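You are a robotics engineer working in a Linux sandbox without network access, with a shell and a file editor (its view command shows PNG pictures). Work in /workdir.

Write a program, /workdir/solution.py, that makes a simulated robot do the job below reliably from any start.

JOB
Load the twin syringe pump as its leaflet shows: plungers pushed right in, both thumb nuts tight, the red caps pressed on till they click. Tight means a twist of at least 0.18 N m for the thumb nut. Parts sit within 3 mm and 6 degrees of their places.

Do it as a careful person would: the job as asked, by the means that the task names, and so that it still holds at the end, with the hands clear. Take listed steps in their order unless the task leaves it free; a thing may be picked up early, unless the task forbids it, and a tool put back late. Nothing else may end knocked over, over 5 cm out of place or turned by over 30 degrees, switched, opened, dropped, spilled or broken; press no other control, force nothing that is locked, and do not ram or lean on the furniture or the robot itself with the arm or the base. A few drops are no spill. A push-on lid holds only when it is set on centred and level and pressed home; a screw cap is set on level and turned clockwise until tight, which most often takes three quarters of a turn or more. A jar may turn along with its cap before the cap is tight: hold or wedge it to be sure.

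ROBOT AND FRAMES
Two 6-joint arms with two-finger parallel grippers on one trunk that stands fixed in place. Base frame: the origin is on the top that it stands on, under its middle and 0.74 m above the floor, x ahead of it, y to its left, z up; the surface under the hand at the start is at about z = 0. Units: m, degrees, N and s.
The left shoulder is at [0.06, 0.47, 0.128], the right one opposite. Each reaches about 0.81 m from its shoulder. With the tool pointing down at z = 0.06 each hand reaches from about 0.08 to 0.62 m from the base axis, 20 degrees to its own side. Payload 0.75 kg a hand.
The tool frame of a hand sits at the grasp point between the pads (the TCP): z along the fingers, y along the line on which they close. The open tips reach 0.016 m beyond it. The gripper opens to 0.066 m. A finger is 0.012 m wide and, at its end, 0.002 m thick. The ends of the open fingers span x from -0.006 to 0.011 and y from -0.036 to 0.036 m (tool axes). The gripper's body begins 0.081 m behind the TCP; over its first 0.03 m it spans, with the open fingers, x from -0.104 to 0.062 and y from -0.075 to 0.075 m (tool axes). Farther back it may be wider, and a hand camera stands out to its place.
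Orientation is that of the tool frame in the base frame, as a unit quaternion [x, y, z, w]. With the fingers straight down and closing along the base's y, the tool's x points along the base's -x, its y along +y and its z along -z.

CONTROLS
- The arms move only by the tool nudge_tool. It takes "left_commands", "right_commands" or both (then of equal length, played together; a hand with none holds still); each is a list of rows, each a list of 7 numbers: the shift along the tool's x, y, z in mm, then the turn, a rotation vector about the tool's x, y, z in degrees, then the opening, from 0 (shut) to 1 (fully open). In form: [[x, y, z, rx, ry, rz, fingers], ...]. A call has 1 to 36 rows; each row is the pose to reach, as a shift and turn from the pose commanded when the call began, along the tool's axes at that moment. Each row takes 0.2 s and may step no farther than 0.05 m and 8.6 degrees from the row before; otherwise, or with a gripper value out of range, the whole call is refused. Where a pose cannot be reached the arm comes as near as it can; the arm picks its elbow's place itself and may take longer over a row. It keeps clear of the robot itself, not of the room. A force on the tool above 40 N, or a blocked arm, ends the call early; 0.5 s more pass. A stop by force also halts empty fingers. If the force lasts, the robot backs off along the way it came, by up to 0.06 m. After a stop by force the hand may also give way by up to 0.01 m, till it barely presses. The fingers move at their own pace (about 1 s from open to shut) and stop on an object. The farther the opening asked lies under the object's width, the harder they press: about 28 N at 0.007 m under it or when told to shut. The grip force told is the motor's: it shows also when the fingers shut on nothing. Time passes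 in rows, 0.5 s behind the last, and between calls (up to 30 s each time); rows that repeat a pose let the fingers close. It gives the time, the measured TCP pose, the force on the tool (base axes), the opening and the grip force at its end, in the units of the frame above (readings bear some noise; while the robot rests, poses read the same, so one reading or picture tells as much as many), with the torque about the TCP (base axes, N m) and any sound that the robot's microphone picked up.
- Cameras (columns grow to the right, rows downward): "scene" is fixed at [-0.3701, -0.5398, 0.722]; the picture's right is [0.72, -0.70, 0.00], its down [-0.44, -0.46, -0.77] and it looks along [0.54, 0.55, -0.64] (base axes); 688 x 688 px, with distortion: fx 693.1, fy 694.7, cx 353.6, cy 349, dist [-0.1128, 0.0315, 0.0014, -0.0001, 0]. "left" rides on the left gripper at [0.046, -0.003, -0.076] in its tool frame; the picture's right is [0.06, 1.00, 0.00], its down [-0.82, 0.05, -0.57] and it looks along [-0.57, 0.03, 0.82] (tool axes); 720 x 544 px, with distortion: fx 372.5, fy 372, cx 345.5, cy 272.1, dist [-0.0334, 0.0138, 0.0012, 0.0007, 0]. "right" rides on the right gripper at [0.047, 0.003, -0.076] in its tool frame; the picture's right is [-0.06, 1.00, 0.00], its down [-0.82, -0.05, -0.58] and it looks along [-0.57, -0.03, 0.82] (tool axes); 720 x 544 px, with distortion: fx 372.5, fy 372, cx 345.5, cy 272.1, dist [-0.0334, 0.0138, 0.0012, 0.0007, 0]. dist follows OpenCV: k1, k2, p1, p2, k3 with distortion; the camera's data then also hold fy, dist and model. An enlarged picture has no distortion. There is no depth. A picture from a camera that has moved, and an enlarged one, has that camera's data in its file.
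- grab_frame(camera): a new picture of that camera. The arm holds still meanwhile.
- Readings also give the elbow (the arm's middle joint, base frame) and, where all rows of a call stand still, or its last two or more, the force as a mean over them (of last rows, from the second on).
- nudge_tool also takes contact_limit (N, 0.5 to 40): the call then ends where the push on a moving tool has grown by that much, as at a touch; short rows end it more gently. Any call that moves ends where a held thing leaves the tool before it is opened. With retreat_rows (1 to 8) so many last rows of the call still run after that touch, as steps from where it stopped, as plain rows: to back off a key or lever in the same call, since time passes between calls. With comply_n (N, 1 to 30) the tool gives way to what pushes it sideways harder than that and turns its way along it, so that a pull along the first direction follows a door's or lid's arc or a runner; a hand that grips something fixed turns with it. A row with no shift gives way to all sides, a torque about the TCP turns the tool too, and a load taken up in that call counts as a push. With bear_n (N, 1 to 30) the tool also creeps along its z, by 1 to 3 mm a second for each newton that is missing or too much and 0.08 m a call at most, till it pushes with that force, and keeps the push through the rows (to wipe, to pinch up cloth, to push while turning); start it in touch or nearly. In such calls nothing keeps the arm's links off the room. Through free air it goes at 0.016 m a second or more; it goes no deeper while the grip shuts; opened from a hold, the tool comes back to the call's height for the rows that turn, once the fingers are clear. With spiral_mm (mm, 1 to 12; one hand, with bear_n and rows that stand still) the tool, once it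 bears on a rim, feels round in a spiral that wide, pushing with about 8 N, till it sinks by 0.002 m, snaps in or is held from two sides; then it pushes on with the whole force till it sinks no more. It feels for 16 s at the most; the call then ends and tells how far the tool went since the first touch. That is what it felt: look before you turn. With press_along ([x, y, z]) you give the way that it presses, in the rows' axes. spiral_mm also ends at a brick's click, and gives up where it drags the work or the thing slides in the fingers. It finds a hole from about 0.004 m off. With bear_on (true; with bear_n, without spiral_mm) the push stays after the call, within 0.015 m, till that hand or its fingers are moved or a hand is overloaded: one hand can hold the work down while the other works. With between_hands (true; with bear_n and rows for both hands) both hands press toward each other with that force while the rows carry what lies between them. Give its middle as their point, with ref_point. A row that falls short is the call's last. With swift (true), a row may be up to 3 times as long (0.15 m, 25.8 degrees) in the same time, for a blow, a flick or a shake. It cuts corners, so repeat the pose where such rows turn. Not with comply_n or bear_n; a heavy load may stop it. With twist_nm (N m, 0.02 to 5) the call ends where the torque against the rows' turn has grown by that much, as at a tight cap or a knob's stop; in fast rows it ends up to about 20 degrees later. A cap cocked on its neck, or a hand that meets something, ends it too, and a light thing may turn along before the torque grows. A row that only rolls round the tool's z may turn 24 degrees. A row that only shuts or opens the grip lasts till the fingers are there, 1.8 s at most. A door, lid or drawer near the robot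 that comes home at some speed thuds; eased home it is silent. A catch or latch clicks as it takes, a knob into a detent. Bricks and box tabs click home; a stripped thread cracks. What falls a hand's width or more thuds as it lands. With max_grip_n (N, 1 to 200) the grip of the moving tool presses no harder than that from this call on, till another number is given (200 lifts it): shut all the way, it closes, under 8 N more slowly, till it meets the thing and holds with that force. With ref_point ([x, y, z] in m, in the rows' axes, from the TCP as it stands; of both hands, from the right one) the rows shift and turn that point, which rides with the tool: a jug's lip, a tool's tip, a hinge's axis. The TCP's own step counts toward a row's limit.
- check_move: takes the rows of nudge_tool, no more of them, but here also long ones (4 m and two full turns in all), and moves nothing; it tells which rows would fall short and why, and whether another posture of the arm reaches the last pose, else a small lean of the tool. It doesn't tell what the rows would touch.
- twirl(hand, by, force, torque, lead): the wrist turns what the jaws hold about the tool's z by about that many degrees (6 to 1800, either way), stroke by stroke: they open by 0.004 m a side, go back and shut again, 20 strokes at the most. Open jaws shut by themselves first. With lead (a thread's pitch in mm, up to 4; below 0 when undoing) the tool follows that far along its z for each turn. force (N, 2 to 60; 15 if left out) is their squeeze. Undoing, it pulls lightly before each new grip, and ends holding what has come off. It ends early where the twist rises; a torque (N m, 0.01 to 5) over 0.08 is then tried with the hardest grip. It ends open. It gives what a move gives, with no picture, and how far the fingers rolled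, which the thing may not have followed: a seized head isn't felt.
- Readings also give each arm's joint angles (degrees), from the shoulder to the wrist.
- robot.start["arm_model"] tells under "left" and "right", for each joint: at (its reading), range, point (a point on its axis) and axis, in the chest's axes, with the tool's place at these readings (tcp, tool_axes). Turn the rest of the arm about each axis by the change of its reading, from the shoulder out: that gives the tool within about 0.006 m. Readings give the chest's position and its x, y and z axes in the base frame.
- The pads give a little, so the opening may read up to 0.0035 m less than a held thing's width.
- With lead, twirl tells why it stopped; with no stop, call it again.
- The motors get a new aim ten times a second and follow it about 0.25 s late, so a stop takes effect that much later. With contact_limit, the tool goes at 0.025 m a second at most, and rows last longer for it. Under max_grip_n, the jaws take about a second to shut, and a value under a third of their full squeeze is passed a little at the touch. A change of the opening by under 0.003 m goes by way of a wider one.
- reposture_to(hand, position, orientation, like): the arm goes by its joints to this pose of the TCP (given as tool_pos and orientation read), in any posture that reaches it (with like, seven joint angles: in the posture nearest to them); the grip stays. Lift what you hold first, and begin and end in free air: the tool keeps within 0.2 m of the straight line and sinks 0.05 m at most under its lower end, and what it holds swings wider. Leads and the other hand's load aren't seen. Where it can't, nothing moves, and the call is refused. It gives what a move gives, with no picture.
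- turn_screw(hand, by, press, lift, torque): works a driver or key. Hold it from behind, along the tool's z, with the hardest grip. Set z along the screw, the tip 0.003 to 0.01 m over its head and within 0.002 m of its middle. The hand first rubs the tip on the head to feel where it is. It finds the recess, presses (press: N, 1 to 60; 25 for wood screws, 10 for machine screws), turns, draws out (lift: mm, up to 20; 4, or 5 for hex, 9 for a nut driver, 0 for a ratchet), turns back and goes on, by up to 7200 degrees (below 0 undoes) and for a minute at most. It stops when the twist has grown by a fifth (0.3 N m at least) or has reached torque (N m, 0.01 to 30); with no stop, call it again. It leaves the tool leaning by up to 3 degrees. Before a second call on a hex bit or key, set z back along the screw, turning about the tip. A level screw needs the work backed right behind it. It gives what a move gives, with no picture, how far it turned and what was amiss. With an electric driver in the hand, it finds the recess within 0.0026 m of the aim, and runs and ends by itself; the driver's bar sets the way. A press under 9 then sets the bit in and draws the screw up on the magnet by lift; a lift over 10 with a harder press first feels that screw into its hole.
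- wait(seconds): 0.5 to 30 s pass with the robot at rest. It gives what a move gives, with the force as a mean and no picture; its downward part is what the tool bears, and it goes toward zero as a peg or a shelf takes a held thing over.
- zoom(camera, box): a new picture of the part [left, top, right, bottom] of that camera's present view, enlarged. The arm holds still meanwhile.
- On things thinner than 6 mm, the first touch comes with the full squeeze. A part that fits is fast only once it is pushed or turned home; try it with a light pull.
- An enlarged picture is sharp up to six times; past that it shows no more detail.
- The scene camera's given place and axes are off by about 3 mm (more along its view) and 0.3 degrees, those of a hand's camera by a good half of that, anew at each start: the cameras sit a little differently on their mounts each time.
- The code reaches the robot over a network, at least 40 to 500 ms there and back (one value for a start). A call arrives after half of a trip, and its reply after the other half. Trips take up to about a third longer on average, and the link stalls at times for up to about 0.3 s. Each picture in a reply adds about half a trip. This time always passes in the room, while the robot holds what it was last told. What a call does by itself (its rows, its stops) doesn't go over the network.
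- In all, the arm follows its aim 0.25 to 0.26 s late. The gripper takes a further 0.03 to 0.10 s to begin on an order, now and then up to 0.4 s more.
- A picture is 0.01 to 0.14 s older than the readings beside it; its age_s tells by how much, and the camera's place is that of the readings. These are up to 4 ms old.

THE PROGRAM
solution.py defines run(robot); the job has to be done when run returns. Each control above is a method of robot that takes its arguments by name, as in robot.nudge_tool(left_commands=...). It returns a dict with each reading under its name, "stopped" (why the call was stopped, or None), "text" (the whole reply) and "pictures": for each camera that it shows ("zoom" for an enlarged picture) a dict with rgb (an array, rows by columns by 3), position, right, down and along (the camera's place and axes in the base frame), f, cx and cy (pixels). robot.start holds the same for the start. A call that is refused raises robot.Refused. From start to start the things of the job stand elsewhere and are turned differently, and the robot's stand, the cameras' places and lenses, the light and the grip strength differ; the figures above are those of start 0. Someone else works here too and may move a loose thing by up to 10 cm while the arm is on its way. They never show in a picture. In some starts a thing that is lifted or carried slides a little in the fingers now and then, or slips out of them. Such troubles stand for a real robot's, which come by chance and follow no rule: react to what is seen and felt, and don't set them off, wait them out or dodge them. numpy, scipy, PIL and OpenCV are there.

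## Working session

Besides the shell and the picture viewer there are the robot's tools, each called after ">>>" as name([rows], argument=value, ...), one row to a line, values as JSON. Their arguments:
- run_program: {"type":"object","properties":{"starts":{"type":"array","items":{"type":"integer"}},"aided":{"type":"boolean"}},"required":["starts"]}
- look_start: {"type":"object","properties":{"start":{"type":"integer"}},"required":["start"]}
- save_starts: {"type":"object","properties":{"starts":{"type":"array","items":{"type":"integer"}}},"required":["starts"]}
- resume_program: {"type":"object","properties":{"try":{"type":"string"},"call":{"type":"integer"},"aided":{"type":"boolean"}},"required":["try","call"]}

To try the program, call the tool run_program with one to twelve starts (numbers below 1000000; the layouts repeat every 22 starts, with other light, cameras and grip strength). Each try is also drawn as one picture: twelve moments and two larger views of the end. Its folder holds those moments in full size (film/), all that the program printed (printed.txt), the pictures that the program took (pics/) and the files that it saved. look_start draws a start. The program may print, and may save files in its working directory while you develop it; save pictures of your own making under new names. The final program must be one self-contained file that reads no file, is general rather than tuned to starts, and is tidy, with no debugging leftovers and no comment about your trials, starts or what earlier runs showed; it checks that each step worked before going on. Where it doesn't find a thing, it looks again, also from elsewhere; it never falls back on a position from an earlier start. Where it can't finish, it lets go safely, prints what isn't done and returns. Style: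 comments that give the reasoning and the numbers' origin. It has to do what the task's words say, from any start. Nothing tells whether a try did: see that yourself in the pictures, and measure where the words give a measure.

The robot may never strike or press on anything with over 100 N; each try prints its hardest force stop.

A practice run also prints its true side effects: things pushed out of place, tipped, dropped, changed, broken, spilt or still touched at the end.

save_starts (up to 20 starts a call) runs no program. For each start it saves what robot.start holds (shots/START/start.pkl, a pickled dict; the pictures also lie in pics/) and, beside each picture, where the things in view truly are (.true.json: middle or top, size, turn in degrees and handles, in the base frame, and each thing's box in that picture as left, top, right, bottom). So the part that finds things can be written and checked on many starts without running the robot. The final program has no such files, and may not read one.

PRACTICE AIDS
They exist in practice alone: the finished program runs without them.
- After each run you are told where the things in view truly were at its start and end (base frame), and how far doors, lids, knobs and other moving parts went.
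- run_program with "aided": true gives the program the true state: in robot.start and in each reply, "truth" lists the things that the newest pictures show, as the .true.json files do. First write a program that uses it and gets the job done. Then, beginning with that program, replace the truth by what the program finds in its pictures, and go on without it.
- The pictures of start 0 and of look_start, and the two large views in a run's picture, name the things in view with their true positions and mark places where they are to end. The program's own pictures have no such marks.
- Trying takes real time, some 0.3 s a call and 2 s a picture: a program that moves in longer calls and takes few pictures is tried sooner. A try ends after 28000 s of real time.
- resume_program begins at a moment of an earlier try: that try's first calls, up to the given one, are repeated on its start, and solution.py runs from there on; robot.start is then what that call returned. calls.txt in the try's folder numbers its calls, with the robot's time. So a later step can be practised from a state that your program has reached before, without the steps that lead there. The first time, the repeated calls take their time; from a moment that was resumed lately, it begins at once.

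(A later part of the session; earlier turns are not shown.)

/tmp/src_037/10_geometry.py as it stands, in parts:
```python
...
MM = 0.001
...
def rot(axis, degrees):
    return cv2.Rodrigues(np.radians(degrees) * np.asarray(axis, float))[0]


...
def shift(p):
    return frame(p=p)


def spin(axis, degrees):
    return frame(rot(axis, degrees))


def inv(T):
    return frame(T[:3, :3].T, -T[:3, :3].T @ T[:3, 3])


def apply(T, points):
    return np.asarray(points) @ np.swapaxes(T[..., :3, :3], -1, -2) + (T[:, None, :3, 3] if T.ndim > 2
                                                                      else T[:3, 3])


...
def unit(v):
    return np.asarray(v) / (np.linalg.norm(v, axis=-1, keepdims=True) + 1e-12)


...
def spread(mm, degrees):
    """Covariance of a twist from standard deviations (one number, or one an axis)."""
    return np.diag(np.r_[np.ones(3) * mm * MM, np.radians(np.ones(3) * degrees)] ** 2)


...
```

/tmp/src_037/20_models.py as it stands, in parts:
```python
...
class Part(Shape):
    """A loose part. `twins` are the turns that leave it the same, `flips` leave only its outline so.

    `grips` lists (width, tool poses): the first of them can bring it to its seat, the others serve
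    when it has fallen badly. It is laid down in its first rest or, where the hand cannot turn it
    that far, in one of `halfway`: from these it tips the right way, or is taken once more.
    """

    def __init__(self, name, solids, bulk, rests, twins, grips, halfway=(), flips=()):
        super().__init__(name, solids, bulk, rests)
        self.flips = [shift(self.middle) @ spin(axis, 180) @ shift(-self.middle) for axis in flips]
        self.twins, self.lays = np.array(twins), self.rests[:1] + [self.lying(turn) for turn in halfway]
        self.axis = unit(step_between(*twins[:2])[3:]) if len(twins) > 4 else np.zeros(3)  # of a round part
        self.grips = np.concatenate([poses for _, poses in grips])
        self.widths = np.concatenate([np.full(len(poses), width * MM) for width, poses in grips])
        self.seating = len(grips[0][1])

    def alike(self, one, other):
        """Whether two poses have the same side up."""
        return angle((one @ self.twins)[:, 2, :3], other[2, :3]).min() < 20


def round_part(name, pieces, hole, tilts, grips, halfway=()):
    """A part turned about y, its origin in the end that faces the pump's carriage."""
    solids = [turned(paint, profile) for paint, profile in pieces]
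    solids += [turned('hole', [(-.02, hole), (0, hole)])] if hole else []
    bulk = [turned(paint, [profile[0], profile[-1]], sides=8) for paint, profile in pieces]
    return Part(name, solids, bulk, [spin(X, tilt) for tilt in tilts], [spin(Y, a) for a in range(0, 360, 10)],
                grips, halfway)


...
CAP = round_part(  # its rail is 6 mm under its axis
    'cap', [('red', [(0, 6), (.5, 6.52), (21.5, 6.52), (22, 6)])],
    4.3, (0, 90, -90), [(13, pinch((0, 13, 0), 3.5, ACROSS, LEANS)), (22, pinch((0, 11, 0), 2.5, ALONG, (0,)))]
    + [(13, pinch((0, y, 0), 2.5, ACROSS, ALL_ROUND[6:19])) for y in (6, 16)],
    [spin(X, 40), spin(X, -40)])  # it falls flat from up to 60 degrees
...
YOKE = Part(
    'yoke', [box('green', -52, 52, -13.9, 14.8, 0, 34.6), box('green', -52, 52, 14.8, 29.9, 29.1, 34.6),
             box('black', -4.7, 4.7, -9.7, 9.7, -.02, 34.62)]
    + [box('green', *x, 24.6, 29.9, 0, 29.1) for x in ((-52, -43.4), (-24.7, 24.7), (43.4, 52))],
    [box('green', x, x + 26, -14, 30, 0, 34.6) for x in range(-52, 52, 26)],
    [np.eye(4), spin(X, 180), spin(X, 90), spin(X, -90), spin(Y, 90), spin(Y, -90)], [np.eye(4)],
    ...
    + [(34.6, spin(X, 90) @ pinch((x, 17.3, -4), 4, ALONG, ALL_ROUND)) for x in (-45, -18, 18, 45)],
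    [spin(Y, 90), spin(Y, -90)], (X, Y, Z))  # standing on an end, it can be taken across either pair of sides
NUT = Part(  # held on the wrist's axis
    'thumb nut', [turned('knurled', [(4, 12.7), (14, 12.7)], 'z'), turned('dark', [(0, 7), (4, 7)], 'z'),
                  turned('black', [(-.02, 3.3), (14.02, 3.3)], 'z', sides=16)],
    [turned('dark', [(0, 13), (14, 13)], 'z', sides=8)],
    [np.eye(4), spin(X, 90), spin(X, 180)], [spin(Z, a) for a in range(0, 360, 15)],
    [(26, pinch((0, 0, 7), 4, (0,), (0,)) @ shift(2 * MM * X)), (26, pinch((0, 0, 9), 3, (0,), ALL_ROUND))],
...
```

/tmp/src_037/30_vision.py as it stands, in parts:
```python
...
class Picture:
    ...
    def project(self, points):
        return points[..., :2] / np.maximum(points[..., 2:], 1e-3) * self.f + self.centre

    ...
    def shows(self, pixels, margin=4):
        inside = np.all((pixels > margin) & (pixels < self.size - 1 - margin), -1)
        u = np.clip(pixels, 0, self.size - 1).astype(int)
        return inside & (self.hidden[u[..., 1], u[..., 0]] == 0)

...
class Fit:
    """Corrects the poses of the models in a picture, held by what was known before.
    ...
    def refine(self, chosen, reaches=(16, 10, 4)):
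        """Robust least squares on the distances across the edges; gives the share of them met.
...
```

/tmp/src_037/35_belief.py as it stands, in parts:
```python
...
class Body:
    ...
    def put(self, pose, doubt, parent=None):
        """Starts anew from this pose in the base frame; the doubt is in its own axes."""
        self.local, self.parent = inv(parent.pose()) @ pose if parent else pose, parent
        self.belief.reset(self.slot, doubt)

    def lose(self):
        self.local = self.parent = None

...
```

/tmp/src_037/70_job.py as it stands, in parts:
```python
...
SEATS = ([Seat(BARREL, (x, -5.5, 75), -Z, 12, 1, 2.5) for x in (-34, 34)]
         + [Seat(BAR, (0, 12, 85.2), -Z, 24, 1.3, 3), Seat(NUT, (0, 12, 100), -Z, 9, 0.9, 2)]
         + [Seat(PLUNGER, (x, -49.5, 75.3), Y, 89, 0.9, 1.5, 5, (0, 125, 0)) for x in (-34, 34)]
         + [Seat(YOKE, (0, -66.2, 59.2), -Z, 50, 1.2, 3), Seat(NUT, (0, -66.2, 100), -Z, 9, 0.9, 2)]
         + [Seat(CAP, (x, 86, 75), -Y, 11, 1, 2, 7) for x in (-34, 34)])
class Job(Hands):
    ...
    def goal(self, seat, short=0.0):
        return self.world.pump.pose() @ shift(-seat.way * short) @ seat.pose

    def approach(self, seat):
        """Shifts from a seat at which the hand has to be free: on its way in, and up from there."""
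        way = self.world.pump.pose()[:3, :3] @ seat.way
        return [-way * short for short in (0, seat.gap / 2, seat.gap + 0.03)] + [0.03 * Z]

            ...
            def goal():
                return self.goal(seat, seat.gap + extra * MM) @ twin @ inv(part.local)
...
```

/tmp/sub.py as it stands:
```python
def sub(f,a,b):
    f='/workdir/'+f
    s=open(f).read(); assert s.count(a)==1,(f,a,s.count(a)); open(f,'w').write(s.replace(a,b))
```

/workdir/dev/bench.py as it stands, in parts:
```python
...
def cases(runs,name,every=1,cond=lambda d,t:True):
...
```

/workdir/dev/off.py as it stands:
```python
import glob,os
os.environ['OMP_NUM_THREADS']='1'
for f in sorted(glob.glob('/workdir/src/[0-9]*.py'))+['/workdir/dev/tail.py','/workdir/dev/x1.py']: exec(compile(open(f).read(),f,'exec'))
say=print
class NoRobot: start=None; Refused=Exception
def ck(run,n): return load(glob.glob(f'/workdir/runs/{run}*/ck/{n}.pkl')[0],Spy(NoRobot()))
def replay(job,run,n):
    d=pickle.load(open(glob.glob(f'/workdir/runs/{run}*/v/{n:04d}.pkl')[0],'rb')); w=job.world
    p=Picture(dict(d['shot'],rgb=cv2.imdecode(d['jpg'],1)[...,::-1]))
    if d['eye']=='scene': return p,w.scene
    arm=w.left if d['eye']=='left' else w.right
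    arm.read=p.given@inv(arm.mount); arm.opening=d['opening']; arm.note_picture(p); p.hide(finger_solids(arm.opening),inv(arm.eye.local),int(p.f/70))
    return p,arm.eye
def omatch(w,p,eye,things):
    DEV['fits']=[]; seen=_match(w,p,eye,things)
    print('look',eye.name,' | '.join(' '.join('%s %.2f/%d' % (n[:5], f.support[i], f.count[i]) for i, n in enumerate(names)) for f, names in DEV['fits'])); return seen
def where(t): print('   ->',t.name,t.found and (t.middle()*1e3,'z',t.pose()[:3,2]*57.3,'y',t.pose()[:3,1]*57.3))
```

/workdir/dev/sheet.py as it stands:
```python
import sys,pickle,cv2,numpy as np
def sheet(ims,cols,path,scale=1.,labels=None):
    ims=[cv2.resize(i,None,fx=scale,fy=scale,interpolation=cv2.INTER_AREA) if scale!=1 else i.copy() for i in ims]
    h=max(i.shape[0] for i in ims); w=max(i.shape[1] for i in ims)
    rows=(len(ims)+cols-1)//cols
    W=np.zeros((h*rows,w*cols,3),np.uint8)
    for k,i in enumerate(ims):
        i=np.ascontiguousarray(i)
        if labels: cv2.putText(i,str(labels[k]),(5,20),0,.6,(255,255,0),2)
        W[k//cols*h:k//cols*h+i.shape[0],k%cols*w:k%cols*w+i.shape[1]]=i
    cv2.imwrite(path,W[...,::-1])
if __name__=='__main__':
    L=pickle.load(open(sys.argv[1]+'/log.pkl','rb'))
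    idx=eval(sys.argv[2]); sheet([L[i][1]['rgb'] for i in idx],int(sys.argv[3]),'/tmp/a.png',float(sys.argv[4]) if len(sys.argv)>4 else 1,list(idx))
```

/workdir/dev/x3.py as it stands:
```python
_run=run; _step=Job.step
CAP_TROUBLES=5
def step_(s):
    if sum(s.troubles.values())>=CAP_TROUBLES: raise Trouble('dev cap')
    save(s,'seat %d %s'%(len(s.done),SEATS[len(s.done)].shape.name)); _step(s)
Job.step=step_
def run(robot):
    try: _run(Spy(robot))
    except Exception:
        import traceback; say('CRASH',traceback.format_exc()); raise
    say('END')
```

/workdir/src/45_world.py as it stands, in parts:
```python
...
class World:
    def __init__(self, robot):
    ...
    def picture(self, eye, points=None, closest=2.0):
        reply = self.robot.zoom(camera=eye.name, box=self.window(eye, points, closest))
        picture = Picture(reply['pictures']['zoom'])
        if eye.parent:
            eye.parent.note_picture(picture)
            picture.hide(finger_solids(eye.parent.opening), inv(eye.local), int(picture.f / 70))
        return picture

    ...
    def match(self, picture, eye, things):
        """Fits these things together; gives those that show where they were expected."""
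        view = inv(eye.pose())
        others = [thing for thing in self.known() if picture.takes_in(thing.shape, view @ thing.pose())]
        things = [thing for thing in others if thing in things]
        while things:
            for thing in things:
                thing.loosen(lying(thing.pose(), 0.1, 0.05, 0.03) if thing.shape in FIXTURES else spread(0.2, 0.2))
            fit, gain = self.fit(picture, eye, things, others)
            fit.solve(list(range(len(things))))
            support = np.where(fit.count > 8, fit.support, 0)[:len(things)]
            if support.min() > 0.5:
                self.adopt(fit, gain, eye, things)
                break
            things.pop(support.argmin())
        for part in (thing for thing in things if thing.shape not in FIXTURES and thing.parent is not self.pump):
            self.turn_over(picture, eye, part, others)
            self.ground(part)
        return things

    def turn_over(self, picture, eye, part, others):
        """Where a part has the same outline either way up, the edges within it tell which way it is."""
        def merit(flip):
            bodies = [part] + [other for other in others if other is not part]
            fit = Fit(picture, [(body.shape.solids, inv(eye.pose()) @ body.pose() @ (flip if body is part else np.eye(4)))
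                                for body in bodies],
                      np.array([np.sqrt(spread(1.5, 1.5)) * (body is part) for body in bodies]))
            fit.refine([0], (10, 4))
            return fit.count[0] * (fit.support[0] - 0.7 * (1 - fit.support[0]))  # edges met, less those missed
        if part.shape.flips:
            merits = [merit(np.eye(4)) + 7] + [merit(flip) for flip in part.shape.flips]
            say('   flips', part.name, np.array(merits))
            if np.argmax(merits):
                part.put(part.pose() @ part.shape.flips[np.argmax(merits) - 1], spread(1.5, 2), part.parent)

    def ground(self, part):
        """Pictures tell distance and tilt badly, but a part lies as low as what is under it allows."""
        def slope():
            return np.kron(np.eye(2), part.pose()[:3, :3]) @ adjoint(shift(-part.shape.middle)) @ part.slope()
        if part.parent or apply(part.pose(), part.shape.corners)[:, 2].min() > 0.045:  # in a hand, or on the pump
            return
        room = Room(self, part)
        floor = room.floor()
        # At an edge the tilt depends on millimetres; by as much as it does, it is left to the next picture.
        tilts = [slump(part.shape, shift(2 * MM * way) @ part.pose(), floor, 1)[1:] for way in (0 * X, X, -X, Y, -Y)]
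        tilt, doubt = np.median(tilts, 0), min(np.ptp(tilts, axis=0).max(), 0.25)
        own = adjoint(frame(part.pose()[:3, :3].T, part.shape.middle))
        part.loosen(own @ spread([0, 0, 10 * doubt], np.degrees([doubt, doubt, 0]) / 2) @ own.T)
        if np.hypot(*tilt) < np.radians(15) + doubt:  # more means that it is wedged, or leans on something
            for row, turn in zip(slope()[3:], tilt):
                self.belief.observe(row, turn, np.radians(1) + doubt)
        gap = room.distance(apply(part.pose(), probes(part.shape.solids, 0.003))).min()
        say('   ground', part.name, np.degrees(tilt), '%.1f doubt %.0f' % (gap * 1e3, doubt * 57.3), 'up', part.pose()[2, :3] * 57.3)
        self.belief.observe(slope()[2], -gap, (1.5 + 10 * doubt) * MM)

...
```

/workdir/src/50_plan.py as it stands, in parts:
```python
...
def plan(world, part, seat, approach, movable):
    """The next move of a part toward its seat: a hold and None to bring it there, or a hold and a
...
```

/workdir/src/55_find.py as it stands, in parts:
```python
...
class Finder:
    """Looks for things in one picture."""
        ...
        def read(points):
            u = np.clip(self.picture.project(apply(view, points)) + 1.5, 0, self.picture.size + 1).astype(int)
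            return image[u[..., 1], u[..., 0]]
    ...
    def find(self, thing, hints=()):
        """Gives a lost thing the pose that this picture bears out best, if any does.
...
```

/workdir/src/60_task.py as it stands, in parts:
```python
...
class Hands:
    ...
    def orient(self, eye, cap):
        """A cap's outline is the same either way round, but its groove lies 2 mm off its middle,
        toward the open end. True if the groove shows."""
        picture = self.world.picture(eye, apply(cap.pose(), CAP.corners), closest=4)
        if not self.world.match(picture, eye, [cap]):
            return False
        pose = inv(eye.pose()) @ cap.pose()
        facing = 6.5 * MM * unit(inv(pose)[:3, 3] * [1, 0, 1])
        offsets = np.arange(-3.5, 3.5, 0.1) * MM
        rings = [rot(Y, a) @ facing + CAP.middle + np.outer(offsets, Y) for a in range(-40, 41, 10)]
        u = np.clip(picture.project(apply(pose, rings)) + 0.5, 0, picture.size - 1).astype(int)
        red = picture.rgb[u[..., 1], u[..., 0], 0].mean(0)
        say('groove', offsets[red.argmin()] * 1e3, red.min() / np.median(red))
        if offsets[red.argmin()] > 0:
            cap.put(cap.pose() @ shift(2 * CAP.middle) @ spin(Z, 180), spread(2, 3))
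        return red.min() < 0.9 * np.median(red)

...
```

View /tmp/a.png

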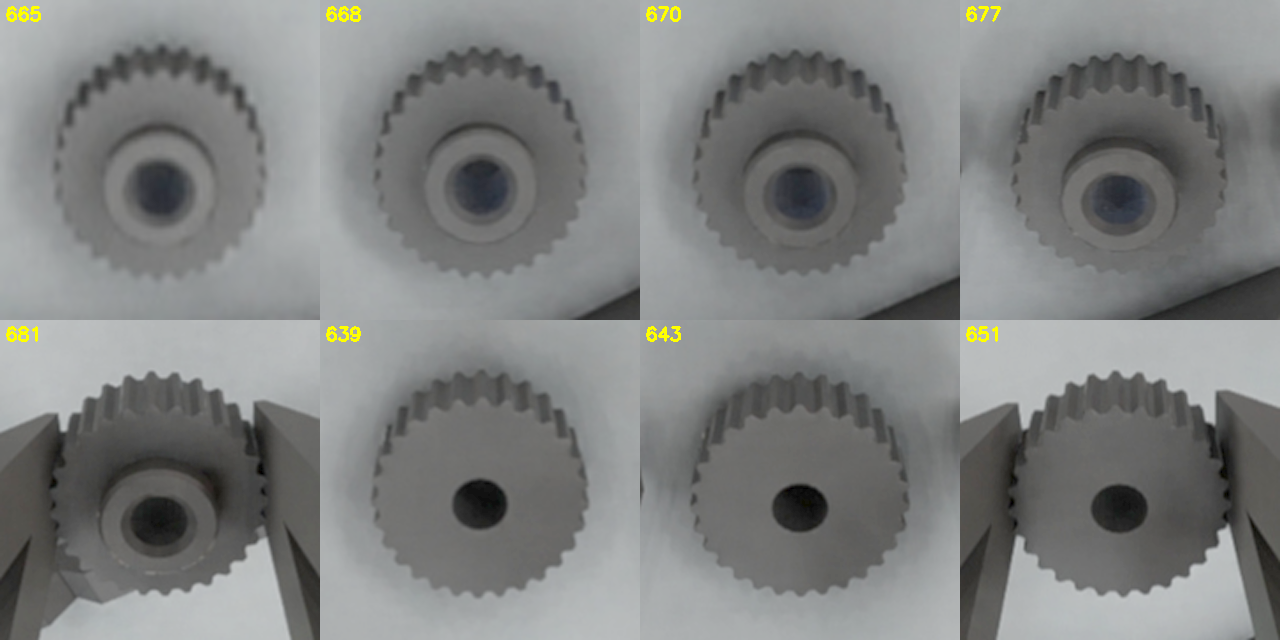

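```bash
cd /workdir; cat dev/flips.py | head -30; cat > /tmp/t.py <<'E'
exec(open('/workdir/dev/bench.py').read())
flip=shift(NUT.middle)@spin(X,180)@shift(-NUT.middle)
def rough(p,T):
    # radial steps in brightness across the band in which a hub's rim would lie
    a=np.radians(np.arange(0,360,15)); r=np.arange(4.6,9.1,.45)*MM
    pts=np.stack([np.outer(np.cos(a),r),np.outer(np.sin(a),r),np.full((len(a),len(r)),.014)],-1)
    u=p.project(apply(T,pts)); ok=p.shows(u).all(1)
    if ok.sum()<8: return None
    v=np.log(cv2.remap(cv2.blur(p.channels[...,0],(3,3)),u.astype(np.float32),None,cv2.INTER_LINEAR)+.02)[ok]
    return np.percentile(np.ptp(v,axis=1),60)
res=[]
for name,p,T,others,t,d in cases(['037','036_start[13]','035_start[56]'],'thumb nut',1,lambda d,t:t[3] and t[4]!='pump' and (d['cam']@t[1])[2,2]>.8):
    run,n=name.split(':'); fl=run=='037_start2' and 660<int(n)<1320
    z=apply(T,NUT.middle)[2]
    res.append((fl,rough(p,T),name,z,t[4]))
for fl in (True,False):
    r=[x for x in res if x[0]==fl and x[1] is not None]; print(fl,len(r),np.percentile([x[1] for x in r],[0,5,50,90,95,99,100])*100)
    for x in sorted(r,key=lambda x:x[1]*(1 if fl else -1))[:14]: print('  ',x[2],'%.2f z %.2f'%(x[1],x[3]),x[4])
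E
python /tmp/t.py
```

```text
exec(open('/workdir/dev/off.py').read())
SH={s.name:s for s in SHAPES.values()}
def pictures(runs,name,every=1):
    for fn in [f for r in runs for f in sorted(glob.glob(f'/workdir/runs/{r}*/v/*.pkl'))][::every]:
        d=pickle.load(open(fn,'rb'))
        for k,(n,T,_,seen,par) in enumerate(d['things']):
            if n!=name or not seen or d['eye']=='scene': continue
            p=Picture(dict(d['shot'],rgb=cv2.imdecode(d['jpg'],1)[...,::-1]))
            p.hide(finger_solids(d['opening']),inv(d['mount']),int(p.f/70))
            others=[(SH[t[0]].solids,t[1]) for j,t in enumerate(d['things']) if j!=k and p.takes_in(SH[t[0]],t[1])]
            yield fn.split('/')[-3]+':'+fn[-8:-4],p,T,others,par,d
def flips(shape): return [np.eye(4)]+[shift(shape.middle)@spin(a,180)@shift(-shape.middle) for a in (Y,X,Z)]
True 65 [ 43.1  46.6  75.6  92.8  95.8 101.2 104.6]
   037_start2:1258 0.43 z 0.14 None
   037_start2:1045 0.45 z 0.14 None
   037_start2:1220 0.45 z 0.19 None
   037_start2:1260 0.46 z 0.12 None
   037_start2:0668 0.47 z 0.15 None
   037_start2:1015 0.48 z 0.19 None
   037_start2:1042 0.50 z 0.13 None
   037_start2:0665 0.50 z 0.19 None
   037_start2:0845 0.51 z 0.19 None
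   037_start2:1255 0.51 z 0.13 None
   037_start2:1047 0.52 z 0.12 None
   037_start2:0848 0.55 z 0.14 None
   037_start2:1018 0.56 z 0.14 None
   037_start2:1223 0.58 z 0.14 None
False 193 [ 1.2  1.9  4.7  9.3 12.1 56.5 64.3]
   037_start8:0687 0.64 z 0.19 None
   037_start8:0270 0.58 z 0.19 None
   037_start8:0656 0.56 z 0.19 None
   037_start9:0719 0.39 z 0.14 None
   037_start9:0700 0.17 z 0.19 None
   037_start4:0192 0.16 z 0.10 right
   037_start9:0715 0.15 z 0.19 None
   037_start2:0312 0.14 z 0.10 right
   037_start8:0669 0.13 z 0.19 None
   037_start8:0320 0.12 z 0.10 left
   037_start8:0700 0.12 z 0.19 None
   037_start8:0322 0.11 z 0.10 left
   037_start8:0327 0.11 z 0.10 left
   036_start3:0179 0.10 z 0.10 right
```

```bash
cd /workdir; cat > /tmp/e.py <<'E'
exec(open('/workdir/dev/sub.py').read())
sub('src/45_world.py','''            self.turn_over(picture, eye, part, others)
            self.ground(part)
''','''            if part.shape is YOKE:
                self.turn_yoke(picture, eye, part, others)
            if part.shape is NUT:
                self.turn_nut(picture, eye, part)
            self.ground(part)
''')
s=open('/workdir/src/45_world.py').read()
a=s.index("    def turn_over("); b=s.index("    def ground(self")
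s=s[:a]+'''    def turn_yoke(self, picture, eye, yoke, others):
        """The yoke has the same outline whichever way round it is; the edges within it tell the way."""
        def merit(pose):
            bodies = [yoke] + [other for other in others if other is not yoke]
            fit = Fit(picture, [(body.shape.solids, inv(eye.pose()) @ (pose if body is yoke else body.pose()))
                                for body in bodies],
                      np.array([np.sqrt(spread(1.5, 1.5)) * (body is yoke) for body in bodies]))
            fit.refine([0], (10, 4))
            return fit.count[0] * (fit.support[0] - 0.7 * (1 - fit.support[0]))  # edges met, less those missed
        turned_round = [yoke.pose() @ YOKE.flip(axis) for axis in (X, Y, Z)]
        gains = np.array([merit(pose) for pose in turned_round]) - merit(yoke.pose())
        say('   flips', gains)
        if gains.max() > 7:
            yoke.put(turned_round[gains.argmax()], spread(1.5, 2), yoke.parent)

    def turn_nut(self, picture, eye, nut):
        """Across a nut's plain top the brightness varies by under 0.2, across its hub's rim by over 0.4."""
        pose = inv(eye.pose()) @ nut.pose()
        squareness = -unit(pose[:3, 3]) @ pose[:3, 2]  # 1 with the top toward the camera, -1 with the hub
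        spokes = np.array([np.outer(np.linspace(4.6, 8.7, 10) * MM, rot(Z, a) @ X) for a in range(0, 360, 15)])
        pixels = picture.project(apply(pose, spokes + NUT.middle * (1 + np.sign(squareness))))
        pixels = pixels[picture.shows(pixels).all(1)].astype(np.float32)
        if abs(squareness) > 0.5 and len(pixels) > 8 and picture.f * MM / pose[2, 3] > 1.7:
            brightness = cv2.remap(cv2.blur(picture.channels[..., 0], (3, 3)), pixels, None, cv2.INTER_LINEAR)
            varies = np.percentile(np.ptp(np.log(brightness + 0.02), axis=1), 60)
            say('   hub %.2f %.2f' % (squareness, varies))
            if varies > 0.35 if squareness > 0 else varies < 0.22:
                nut.put(nut.pose() @ NUT.flip(X), spread(2, 2), nut.parent)

'''+s[b:]
open('/workdir/src/45_world.py','w').write(s)
sub('src/20_models.py','''`twins` are the turns that leave it the same, `flips` leave only its outline so.''','''`twins` are the turns that leave it the same.''')
sub('src/20_models.py',''', halfway=(), flips=()):
        super().__init__(name, solids, bulk, rests)
        self.flips = [shift(self.middle) @ spin(axis, 180) @ shift(-self.middle) for axis in flips]
''',''', halfway=()):
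        super().__init__(name, solids, bulk, rests)
''')
sub('src/20_models.py','''    def alike(self''','''    def flip(self, axis):
        return shift(self.middle) @ spin(axis, 180) @ shift(-self.middle)

    def alike(self''')
sub('src/20_models.py','''spin(Y, -90)], (X, Y, Z))  #''','''spin(Y, -90)])  #''')
sub('src/20_models.py','''[(0, 7), (4, 7)]''','''[(0, 6.5), (4, 6.5)]''')
sub('src/60_task.py','''cap.put(cap.pose() @ shift(2 * CAP.middle) @ spin(Z, 180), spread(2, 3))''','''cap.put(cap.pose() @ CAP.flip(Z), spread(2, 3))''')
E
python /tmp/e.py; cat > /tmp/t.py <<'E'
exec(open('/workdir/dev/off.py').read())
R='037_start2'
job=ck(R,654); w=job.world; nut=w.right.load; w.right.load=None; nut.lose()
p,eye=replay(job,R,662); omatch(w,p,eye,w.landmarks); Finder(w,p,eye).find(nut); where(nut)
for n in (665,668,670,677):
    p,eye=replay(job,R,n); omatch(w,p,eye,w.landmarks); omatch(w,p,eye,[nut]); where(nut)
seat=SEATS[7]
for k in range(4):
    t=time.time(); h,spot=plan(w,nut,job.goal(seat),job.approach(seat),True); print(time.time()-t)
    if spot is None: break
    nut.put(spot,spread(1,1))
R='037_start9'
job=ck(R,689); w=job.world; nut=w.right.load or w.left.load; w.right.load=None; nut.lose()
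print(sorted(glob.glob('/workdir/runs/037_start9/v/0[67]*.pkl'))[-45:-25])
E
python /tmp/t.py; sed -n 627,672p runs/037_start9/log.txt | cut -c1-170 | grep -v guess
```

```text
look right pump 0.85/108 board 0.90/350
   guess thumb nut colour 0.87 support 0.82/28 [ 229.7 -173.9   16.8] -64 up [ 0.   0.  57.3]
   guess thumb nut colour 0.81 support 0.83/27 [ 228.  -173.1   16.8] -173 up [ 0.   0.  57.3]
   guess thumb nut colour 0.80 support 0.83/27 [ 230.3 -173.2   16.8] 29 up [ 0.   0.  57.3]
   guess thumb nut colour 0.77 support 0.23/15 [177.6 -13.6  13. ] 9 up [ 0.  57.3  0. ]
   guess thumb nut colour 0.76 support 0.25/16 [ 23.7 -55.5  13. ] 30 up [ 0.  57.3  0. ]
   guess thumb nut colour 0.75 support 0.29/15 [197.  -13.8  13. ] 0 up [ 0.  57.3  0. ]
   guess thumb nut colour 0.72 support 0.36/21 [182.8 -53.8  56.6] 9 up [ 0.1 56.5 -9.4]
   ground thumb nut [-0.3  0.5] -1.1 doubt 0 up [-0.   0.  57.3]
   -> thumb nut (array([ 228. , -172.5,   16.3]), 'z', array([-0. , -0. , 57.3]), 'y', array([50.3, 27.5,  0. ]))
look right pump 0.87/101 board 0.89/434
   hub 0.94 0.49
   ground thumb nut [-0. -0.] -0.7 doubt 0 up [ -0.   -0.  -57.3]
look right thumb 0.81/36
   -> thumb nut (array([ 228. , -172.5,   16.3]), 'z', array([ -0. ,   0. , -57.3]), 'y', array([-50. , -27.9,  -0. ]))
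look right pump 0.97/7 board 0.88/359 | board 0.88/358
   hub -0.94 0.28
   ground thumb nut [-0.4  0.3] 0.4 doubt 0 up [ -0.1  -0.3 -57.3]
look right thumb 0.81/65
   -> thumb nut (array([ 228. , -172. ,   16.8]), 'z', array([  0.2,   0.2, -57.3]), 'y', array([-50. , -28.1,  -0.3]))
look right pump 0.00/0 board 0.84/318 | board 0.84/320
   hub -0.91 0.26
   ground thumb nut [-0.5  0.4] 0.4 doubt 0 up [ -0.2  -0.4 -57.3]
look right thumb 0.78/78
   -> thumb nut (array([ 228. , -172.1,   16.9]), 'z', array([  0.3,   0.3, -57.3]), 'y', array([-49.9, -28.1,  -0.4]))
look right pump 0.00/0 board 0.84/198 | board 0.84/198
   hub -0.86 0.46
   ground thumb nut [-0.5  0.5] 0.3 doubt 0 up [ -0.2  -0.6 -57.3]
look right thumb 0.66/92
   -> thumb nut (array([ 227.8, -172.1,   16.9]), 'z', array([  0.4,   0.4, -57.3]), 'y', array([-49.9, -28.2,  -0.6]))
plan thumb nut cost 29.2 right grip 22 gape 6 [ 178.4 -106.    24.9    0.     1.    -0.2]
3.1279091835021973
plan thumb nut cost 21.6 left grip 8 gape 6 [194.3 377.5   9.2   0.    0.7   0.7]
0.7266604900360107
0.3220102787017822
['/workdir/runs/037_start9/v/0635.pkl', '/workdir/runs/037_start9/v/0640.pkl', '/workdir/runs/037_start9/v/0644.pkl', '/workdir/runs/037_start9/v/0647.pkl', '/workdir/runs/037_start9/v/0651.pkl', '/workdir/runs/037_start9/v/0654.pkl', '/workdir/runs/037_start9/v/0657.pkl', '/workdir/runs/037_start9/v/0663.pkl', '/workdir/runs/037_start9/v/0667.pkl', '/workdir/runs/037_start9/v/0670.pkl', '/workdir/runs/037_start9/v/0674.pkl', '/workdir/runs/037_start9/v/0677.pkl', '/workdir/runs/037_start9/v/0680.pkl', '/workdir/runs/037_start9/v/0686.pkl', '/workdir/runs/037_start9/v/0693.pkl', '/workdir/runs/037_start9/v/0697.pkl', '/workdir/runs/037_start9/v/0700.pkl', '/workdir/runs/037_start9/v/0704.pkl', '/workdir/runs/037_start9/v/0708.pkl',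 '/workdir/runs/037_start9/v/0712.pkl']
[689] TROUBLE test drop
[689] CHECKPOINT seat 7 thumb nut
[693] look scene pump 0.76/163 board 0.89/307 cam [-0.1 -0.1 -0.  -0.   0.  -0. ] 0.2s
[694] TRUTH before [([180.0, 132.0, 107.0], 23.0, 0), ([280.0, -70.0, 9.0], -91.0, 23)]
[697] look right board 0.17/36 cam [0. 0. 0. 0. 0. 0.] 0.5s
[697]    ground thumb nut [-1.3 20.3] -2.9
[700] look right pump 0.00/0 board 0.80/283 | board 0.79/284 cam [ 0.4 -0.3  0.5  0.4 -0.1  0.1] 0.3s
[700]    ground thumb nut [-0.  17.5] -1.6
[700] look right thumb 0.56/32 cam [ 0.  -0.  -0.1 -0.  -0.  -0. ] 0.4s
[700] RELOCATED thumb nut [283.8 -72.1   9.7] up in its axes [-4.   0.2 99.9]
[700] plan thumb nut cost 2.0 right grip 0 gape 17 False
[704] look right pump 0.00/0 board 0.66/216 thumb 0.38/58 | board 0.65/215 thumb 0.41/58 | board 0.66/211 cam [ 0.2 -0.5  0.3 -0.  -0.1 -0.1] 2.8s
[704] TROUBLE the picture does not show the thumb nut as expected
[704] CHECKPOINT seat 7 thumb nut
[708] look scene pump 0.76/162 board 0.89/306 cam [-0.1 -0.1 -0.  -0.   0.  -0. ] 0.2s
[709] TRUTH before [([180.0, 132.0, 107.0], 23.0, 0), ([280.0, -70.0, 9.0], -91.0, 23)]
[712] look right pump 0.72/13 board 0.71/155 cam [-2.6  0.6 -2.8  0.  -0.5 -0. ] 1.1s
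[712]    ground thumb nut [-0.3 -1.8] 2.3
[715] look right pump 0.00/0 board 0.74/246 | board 0.74/244 cam [ 1.7 -0.9 -0.4  0.3  0.   0.3] 2.1s
[715]    ground thumb nut [-0.4 18.9] -1.0
[715] look right thumb 0.56/31 cam [-0. -0. -0. -0. -0.  0.] 0.3s
[715] RELOCATED thumb nut [284.5 -70.9   7.7] up in its axes [ -0.3   0.2 100. ]
[715] plan thumb nut cost 2.1 right grip 0 gape 17 False
[719]    ground thumb nut [ 1.1 18.9] -1.7
[719] look right pump 0.96/24 board 0.85/216 thumb 0.57/51 cam [-1.6 -0.7  0.6  0.1  0.9  0.2] 0.8s
[720]    settle stands on something [ 2.2 11.7 -8.9] [1.  1.  3.5]
[722] look right pump 0.94/35 board 0.85/275 thumb 0.50/42 | pump 0.94/35 board 0.86/273 cam [ 0.9 -0.3 -0.1  0.  -0.2 -0.2] 1.5s
[722] TROUBLE the picture does not show the thumb nut as expected
[722] SKIP seat 7
[725] look scene pump 0.76/162 board 0.90/305 cam [-0.1 -0.1 -0.  -0.   0.  -0. ] 0.2s
```

```bash
cd /workdir; python - <<'E'
exec(open('/workdir/dev/sub.py').read())
sub('src/45_world.py','varies < 0.22','varies < 0.16')
sub('src/45_world.py',"varies by under 0.2, across its hub's rim by over 0.4","varies by a tenth, across its hub's rim by a half")
E
cat dev/r.py; ./build.sh dev/x1.py dev/x3.py
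```

```text
import sys,glob,re
for d in sorted(glob.glob('/workdir/runs/%s*'%sys.argv[1])):
    L=open(d+'/log.txt').read().split('\n'); out=[]
    for l in L:
        if 'CHECKPOINT' in l: out.append('\n  '+re.sub('CHECKPOINT seat ','',l))
        elif '== released' in l: w=l.split(); k=[i for i,x in enumerate(w) if re.match(r'-?\d+\.\d',x)]; out.append('ok(%.1f,%.1f)'%(float(w[k[0]]),float(w[k[1]])))
        elif '== pushed' in l: w=l.split(); out.append('p%s/%s'%(w[-3],w[-1]))
        elif ' held ' in l: out.append('H')
        elif 'stroke' in l: out.append('s')
        elif 'SOUND' in l: out.append('<%s>'%l.split('heard:')[-1].strip())
        elif ' DROP ' in l or 'SKIP' in l or 'TRUTH' in l or 'RELOCATED' in l or 'TROUBLE' in l or 'STOPPED' in l or 'CRASH' in l or 'END' in l: out.append(l[:150])
    print(d.split('/')[-1],' '.join(out))
    p=open(d+'/printed.txt').read().strip()
```

>>> run_program(starts=[30,31,25,28], aided=true)

```text
start 30: the program ran to its end; ended at 1247 s after 767 calls; force stops 0; side effects: none; picture: runs/039_start30/film.png
truly, at the start (base frame, m): syringe pump middle [0.18, 0.12, 0.056], turned -90.0 degrees; syringe barrel middle [0.08, -0.114, 0.029], turned -94.0 degrees; plunger middle [0.185, -0.117, 0.029], turned -93.0 degrees; syringe barrel middle [0.13, -0.114, 0.029], turned -93.0 degrees; plunger middle [0.235, -0.116, 0.029], turned -75.0 degrees; clamp bar middle [0.097, -0.34, 0.015], turned 96.0 degrees; pusher yoke middle [0.24, -0.417, 0.022], turned 179.0 degrees; tip cap middle [0.08, -0.225, 0.029], turned 0.0 degrees; thumb nut middle [0.167, -0.217, 0.017], turned -65.0 degrees; tip cap middle [0.125, -0.225, 0.029], turned 0.0 degrees; thumb nut middle [0.28, -0.325, 0.009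], turned 28.0 degrees; green collection tube middle [0.399, -0.552, 0.043], turned -90.0 degrees; red collection tube middle [0.355, -0.552, 0.043], turned -90.0 degrees; vacuum gauge middle [0.449, -0.552, 0.03], turned -90.0 degrees; blue collection tube middle [0.311, -0.552, 0.043], turned -90.0 degrees; extraction cartridge middle [0.399, -0.6, 0.043], turned -90.0 degrees
truly, at the end (base frame, m): syringe pump middle [0.18, 0.12, 0.056], turned -90.0 degrees; syringe barrel middle [0.214, 0.164, 0.082], turned -83.0 degrees; plunger middle [0.146, 0.133, 0.081], turned -91.0 degrees; syringe barrel middle [0.146, 0.164, 0.082], turned -91.0 degrees; plunger middle [0.214, 0.133, 0.081], turned -88.0 degrees; clamp bar middle [0.18, 0.132, 0.096], turned 89.0 degrees; pusher yoke middle [0.181, 0.062, 0.083], turned -90.0 degrees; tip cap middle [0.214, 0.217, 0.082], turned 0.0 degrees; thumb nut middle [0.18, 0.132, 0.107], turned -82.0 degrees; tip cap middle [0.146, 0.216, 0.082], turned 0.0 degrees; thumb nut middle [0.18, 0.054, 0.108], turned 66.0 degrees; red collection tube middle [0.355, -0.552, 0.043], turned -90.0 degrees; blue collection tube middle [0.311, -0.552, 0.043], turned -90.0 degrees; green collection tube middle [0.399, -0.552, 0.043], turned -90.0 degrees; extraction cartridge middle [0.355, -0.598, 0.043], turned -90.0 degrees; extraction cartridge middle [0.313, -0.599, 0.043], turned -90.0 degrees

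start 31: the program ran to its end; ended at 1499 s after 976 calls; force stops 0; side effects: none; picture: runs/039_start31/film.png
truly, at the start (base frame, m): syringe pump middle [0.18, 0.12, 0.056], turned -90.0 degrees; syringe barrel middle [0.08, -0.114, 0.029], turned -94.0 degrees; plunger middle [0.185, -0.117, 0.029], turned -86.0 degrees; syringe barrel middle [0.13, -0.114, 0.029], turned -93.0 degrees; plunger middle [0.235, -0.117, 0.029], turned -65.0 degrees; clamp bar middle [-0.017, -0.298, 0.005], turned 170.0 degrees; pusher yoke middle [0.297, -0.217, 0.022], turned -8.0 degrees; tip cap middle [0.08, -0.225, 0.029], turned 0.0 degrees; thumb nut middle [0.185, -0.225, 0.017], turned 90.0 degrees; tip cap middle [0.125, -0.225, 0.029], turned 0.0 degrees; thumb nut middle [0.313, -0.307, 0.007], turned -123.0 degrees; syringe pump leaflet middle [0.466, -0.028, 0.133], turned -82.0 degrees; red collection tube middle [0.355, -0.552, 0.043], turned -90.0 degrees; blue collection tube middle [0.311, -0.552, 0.043], turned -90.0 degrees; green collection tube middle [0.399, -0.552, 0.043], turned -90.0 degrees; yellow collection tube middle [0.267, -0.552, 0.043], turned -90.0 degrees
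truly, at the end (base frame, m): syringe pump middle [0.18, 0.119, 0.056], turned -90.0 degrees; syringe barrel middle [0.214, 0.164, 0.082], turned -80.0 degrees; plunger middle [0.214, 0.133, 0.081], turned -87.0 degrees; syringe barrel middle [0.146, 0.164, 0.082], turned -94.0 degrees; plunger middle [0.146, 0.133, 0.081], turned -91.0 degrees; clamp bar middle [0.18, 0.132, 0.096], turned -91.0 degrees; pusher yoke middle [0.18, 0.061, 0.083], turned -91.0 degrees; tip cap middle [0.214, 0.216, 0.082], turned 0.0 degrees; thumb nut middle [0.18, 0.131, 0.107], turned 44.0 degrees; tip cap middle [0.146, 0.216, 0.082], turned 0.0 degrees; thumb nut middle [0.18, 0.053, 0.108], turned -120.0 degrees; blue collection tube middle [0.311, -0.552, 0.043], turned -90.0 degrees; red collection tube middle [0.355, -0.552, 0.043], turned -90.0 degrees; extraction cartridge middle [0.313, -0.599, 0.043], turned -90.0 degrees; extraction cartridge middle [0.355, -0.598, 0.043], turned -90.0 degrees; yellow collection tube middle [0.267, -0.552, 0.043], turned -90.0 degrees
trying again: the fingers do not get round the plunger
trying again: the thumb nut sits in the hand so that it cannot go to its place
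trying again: the right arm was stopped on its way: out of reach, approached as far as the arm can: row 2 (row 2: the arm would meet the robot's body; short by 0.005 m and 0.0 degrees)

start 25: the program ran to its end; ended at 1478 s after 842 calls; force stops 0; side effects: none; picture: runs/039_start25/film.png
truly, at the start (base frame, m): syringe pump middle [0.18, 0.12, 0.056], turned -90.0 degrees; syringe barrel middle [0.084, -0.107, 0.029], turned -94.0 degrees; plunger middle [0.189, -0.109, 0.029], turned -89.0 degrees; syringe barrel middle [0.134, -0.107, 0.029], turned -92.0 degrees; plunger middle [0.239, -0.109, 0.029], turned -70.0 degrees; clamp bar middle [0.096, -0.285, 0.015], turned -57.0 degrees; pusher yoke middle [0.238, -0.377, 0.025], turned -126.0 degrees; tip cap middle [0.085, -0.218, 0.029], turned 0.0 degrees; thumb nut middle [0.19, -0.218, 0.017], turned 90.0 degrees; tip cap middle [0.13, -0.218, 0.029], turned 0.0 degrees; thumb nut middle [0.269, -0.239, 0.017], turned -164.0 degrees; red collection tube middle [0.355, -0.552, 0.043], turned -90.0 degrees; blue collection tube middle [0.311, -0.552, 0.043], turned -90.0 degrees; green collection tube middle [0.399, -0.552, 0.043], turned -90.0 degrees; yellow collection tube middle [0.267, -0.552, 0.043], turned -90.0 degrees; extraction cartridge middle [0.355, -0.598, 0.043], turned -90.0 degrees
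truly, at the end (base frame, m): syringe pump middle [0.18, 0.12, 0.056], turned -90.0 degrees; syringe barrel middle [0.214, 0.164, 0.082], turned -99.0 degrees; plunger middle [0.146, 0.133, 0.081], turned -91.0 degrees; syringe barrel middle [0.146, 0.165, 0.082], turned -92.0 degrees; plunger middle [0.214, 0.133, 0.081], turned -92.0 degrees; clamp bar middle [0.181, 0.132, 0.096], turned 90.0 degrees; pusher yoke middle [0.179, 0.061, 0.083], turned -90.0 degrees; tip cap middle [0.214, 0.216, 0.082], turned 0.0 degrees; thumb nut middle [0.18, 0.132, 0.107], turned 40.0 degrees; tip cap middle [0.146, 0.217, 0.082], turned -1.0 degrees; thumb nut middle [0.18, 0.054, 0.108], turned -159.0 degrees; blue collection tube middle [0.311, -0.552, 0.043], turned -90.0 degrees; red collection tube middle [0.355, -0.552, 0.043], turned -90.0 degrees; yellow collection tube middle [0.267, -0.552, 0.043], turned -90.0 degrees; extraction cartridge middle [0.313, -0.599, 0.043], turned -90.0 degrees; extraction cartridge middle [0.355, -0.598, 0.043], turned -90.0 degrees

start 28: the program ran to its end; ended at 1311 s after 844 calls; force stops 0; side effects: none; picture: runs/039_start28/film.png
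truly, at the start (base frame, m): syringe pump middle [0.18, 0.12, 0.056], turned -90.0 degrees; syringe barrel middle [0.089, -0.131, 0.029], turned -92.0 degrees; plunger middle [0.194, -0.13, 0.029], turned -81.0 degrees; syringe barrel middle [0.139, -0.129, 0.029], turned -91.0 degrees; plunger middle [0.244, -0.129, 0.029], turned -65.0 degrees; clamp bar middle [-0.01, -0.182, 0.005], turned -76.0 degrees; pusher yoke middle [0.249, -0.395, 0.025], turned 51.0 degrees; tip cap middle [0.092, -0.242, 0.029], turned 2.0 degrees; thumb nut middle [0.189, -0.228, 0.017], turned 13.0 degrees; tip cap middle [0.137, -0.241, 0.029], turned 2.0 degrees; thumb nut middle [0.297, -0.178, 0.007], turned 17.0 degrees; yellow collection tube middle [0.267, -0.552, 0.043], turned -90.0 degrees; blue collection tube middle [0.311, -0.552, 0.043], turned -90.0 degrees; red collection tube middle [0.355, -0.552, 0.043], turned -90.0 degrees; extraction cartridge middle [0.269, -0.599, 0.043], turned -90.0 degrees; parts board middle [0.172, -0.22, 0.013], turned -88.0 degrees
truly, at the end (base frame, m): syringe pump middle [0.18, 0.12, 0.056], turned -90.0 degrees; syringe barrel middle [0.214, 0.164, 0.082], turned -105.0 degrees; plunger middle [0.146, 0.133, 0.081], turned -91.0 degrees; syringe barrel middle [0.146, 0.164, 0.082], turned -92.0 degrees; plunger middle [0.214, 0.132, 0.081], turned -94.0 degrees; clamp bar middle [0.181, 0.131, 0.096], turned 90.0 degrees; pusher yoke middle [0.18, 0.062, 0.083], turned -90.0 degrees; tip cap middle [0.214, 0.216, 0.082], turned 0.0 degrees; thumb nut middle [0.18, 0.054, 0.108], turned -10.0 degrees; tip cap middle [0.146, 0.216, 0.082], turned -1.0 degrees; thumb nut middle [0.18, 0.132, 0.107], turned -74.0 degrees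; blue collection tube middle [0.311, -0.552, 0.043], turned -90.0 degrees; red collection tube middle [0.355, -0.552, 0.043], turned -90.0 degrees; yellow collection tube middle [0.267, -0.552, 0.043], turned -90.0 degrees; extraction cartridge middle [0.313, -0.599, 0.043], turned -90.0 degrees; extraction cartridge middle [0.355, -0.598, 0.043], turned -90.0 degrees
trying again: the picture does not show the yoke as expected
trying again: the picture does not show the cap as expected
```

```bash
cd /workdir; python dev/r.py 039; grep -h "^\[[0-9]*\] [0-9.-]* \[" runs/039_start*/log.txt | grep -E "0\.(1[5-9]|[2-9])" | cut -c1-260
```

```text
039_start25 
  [21] 0 barrel H p-0.2/0.6 ok(-0.5,0.3) 
  [65] 1 barrel H p0.1/0.6 ok(-0.1,0.6) 
  [110] 2 clamp bar H H p0.4/0.4 ok(1.2,0.7) 
  [175] 3 thumb nut H H p-1.7/1.6 s s s s s s s s ok(-6.7,0.3) 
  [384] 4 plunger H p29.3/1.5 p-0.9/1.5 ok(-0.6,1.4) 
  [435] 5 plunger H p29.5/1.1 p0.1/1.3 ok(0.2,1.3) 
  [481] 6 yoke H p1.6/0.8 ok(0.2,0.8) 
  [526] 7 thumb nut H p-0.9/0.6 s s s s s s s s ok(-5.5,0.5) 
  [699] 8 cap H H <snap> ok(-0.6,1.9) 
  [768] 9 cap H H <snap> ok(-1.4,1.7) [842] END
039_start28 
  [27] 0 barrel H p-0.3/1.0 ok(0.2,0.4) 
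  [71] 1 barrel H p-0.3/0.8 ok(0.1,0.5) 
  [119] 2 clamp bar H H p0.1/0.8 ok(0.9,0.4) 
  [188] 3 thumb nut H H p-0.8/0.2 s s s s s s s s ok(-6.1,0.3) 
  [375] 4 plunger H p28.1/1.0 p-0.2/1.3 ok(0.2,1.6) 
  [427] 5 plunger H p28.4/0.3 p0.6/1.2 ok(1.0,1.1) 
  [477] 6 yoke [480] TROUBLE the picture does not show the yoke as expected 
  [480] 6 yoke H H p18.3/0.7 p2.3/0.9 ok(0.4,0.7) 
  [556] 7 thumb nut H p0.0/0.3 s s s s s s s s ok(-5.0,0.5) 
  [702] 8 cap H H <snap> ok(-1.0,1.5) 
  [763] 9 cap H [798] TROUBLE the picture does not show the cap as expected 
  [798] 9 cap H <snap> ok(-1.2,1.6) [844] END
039_start30 
  [24] 0 barrel H p-0.3/0.9 ok(-0.8,0.9) 
  [60] 1 barrel H p-0.4/0.3 ok(-0.6,0.3) 
  [105] 2 clamp bar H H p0.1/0.5 ok(0.4,0.5) 
  [170] 3 thumb nut H H p-1.2/0.2 s s s s s s s s ok(-6.0,0.1) 
  [349] 4 plunger H p29.6/0.4 p-0.1/3.4 ok(0.3,1.0) 
  [398] 5 plunger H p29.1/1.1 p-1.7/3.8 ok(-0.6,2.1) 
  [443] 6 yoke H p18.4/1.1 p0.7/1.4 ok(0.7,0.9) 
  [487] 7 thumb nut H p-0.4/0.3 s s s s s s s s ok(-5.5,0.4) 
  [640] 8 cap H H <snap> ok(-1.0,1.3) 
  [703] 9 cap H H <snap> ok(-0.2,1.2) [767] END
039_start31 
  [36] 0 barrel H p-0.2/0.7 ok(-0.7,0.9) 
  [76] 1 barrel H p0.1/0.5 ok(-0.1,0.2) 
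  [114] 2 clamp bar H H p0.3/0.5 ok(1.1,0.3) 
  [191] 3 thumb nut H H p-1.7/0.7 s s s s s s s s ok(-6.3,0.3) 
  [408] 4 plunger [424] TROUBLE the fingers do not get round the plunger 
  [424] 4 plunger H p28.1/0.7 p-0.3/1.1 ok(-0.3,1.5) 
  [482] 5 plunger H p28.3/1.2 p-0.7/0.2 ok(-0.1,0.1) 
  [536] 6 yoke H p1.3/0.8 ok(0.3,0.5) 
  [585] 7 thumb nut H [605] TROUBLE the thumb nut sits in the hand so that it cannot go to its place 
  [605] 7 thumb nut H p-0.3/0.2 s s s s s s s s s ok(-5.0,0.8) 
  [797] 8 cap H H <snap> ok(-0.8,2.0) 
  [869] 9 cap H [895] TROUBLE the right arm was stopped on its way: out of reach, approached as far as the arm can: row 2 (row 2: the arm would meet the robot's body; 
  [895] 9 cap H H <snap> ok(-0.3,1.9) [976] END
[381] 0.11300024605940191 [0.0, 0.0, 0.15, 0.12, 0.14, 0.2, 0.21, 0.23, 0.27, 0.25, 0.27, 0.25, 0.26, 0.27, 0.33]
[684] 0.10706672803929314 [0.0, 0.0, 0.0, -0.0, 0.01, 0.03, 0.01, 0.04, 0.03, 0.07, 0.01, 0.06, 0.03, 0.0, -0.02, 0.02, 0.03, 0.02, 0.06, -0.02, 0.03, 0.09, 0.12, 0.15]
[696] 0.10670731479069732 [0.0, 0.0, 0.17, 0.3, 0.32, 0.31]
[372] 0.08528562389430021 [0.0, 0.0, 0.14, 0.12, 0.13, 0.15, 0.28, 0.21, 0.27, 0.2, 0.24, 0.26, 0.3, 0.32]
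[699] 0.11552265177350451 [0.0, 0.0, 0.04, 0.09, 0.18, 0.29, 0.25, 0.3]
[346] 0.09783492158115248 [0.0, 0.0, 0.12, 0.11, 0.16, 0.08, 0.17, 0.23, 0.27, 0.27, 0.29]
[637] 0.1234028336904027 [0.0, 0.0, 0.02, 0.04, 0.2, 0.21, 0.19, 0.18, 0.1, 0.24, 0.26, 0.32]
[405] 0.08302075495181409 [0.0, 0.0, 0.11, 0.12, 0.15, 0.19, 0.22, 0.25, 0.22, 0.21, 0.27, 0.32, 0.26]
[780] 0.09430396078986798 [0.0, 0.0, 0.04, 0.08, 0.23, 0.23, 0.27, 0.23, 0.26, 0.27, 0.25]
[794] 0.09292996608745425 [0.0, 0.0, 0.22, 0.34, 0.34]
```

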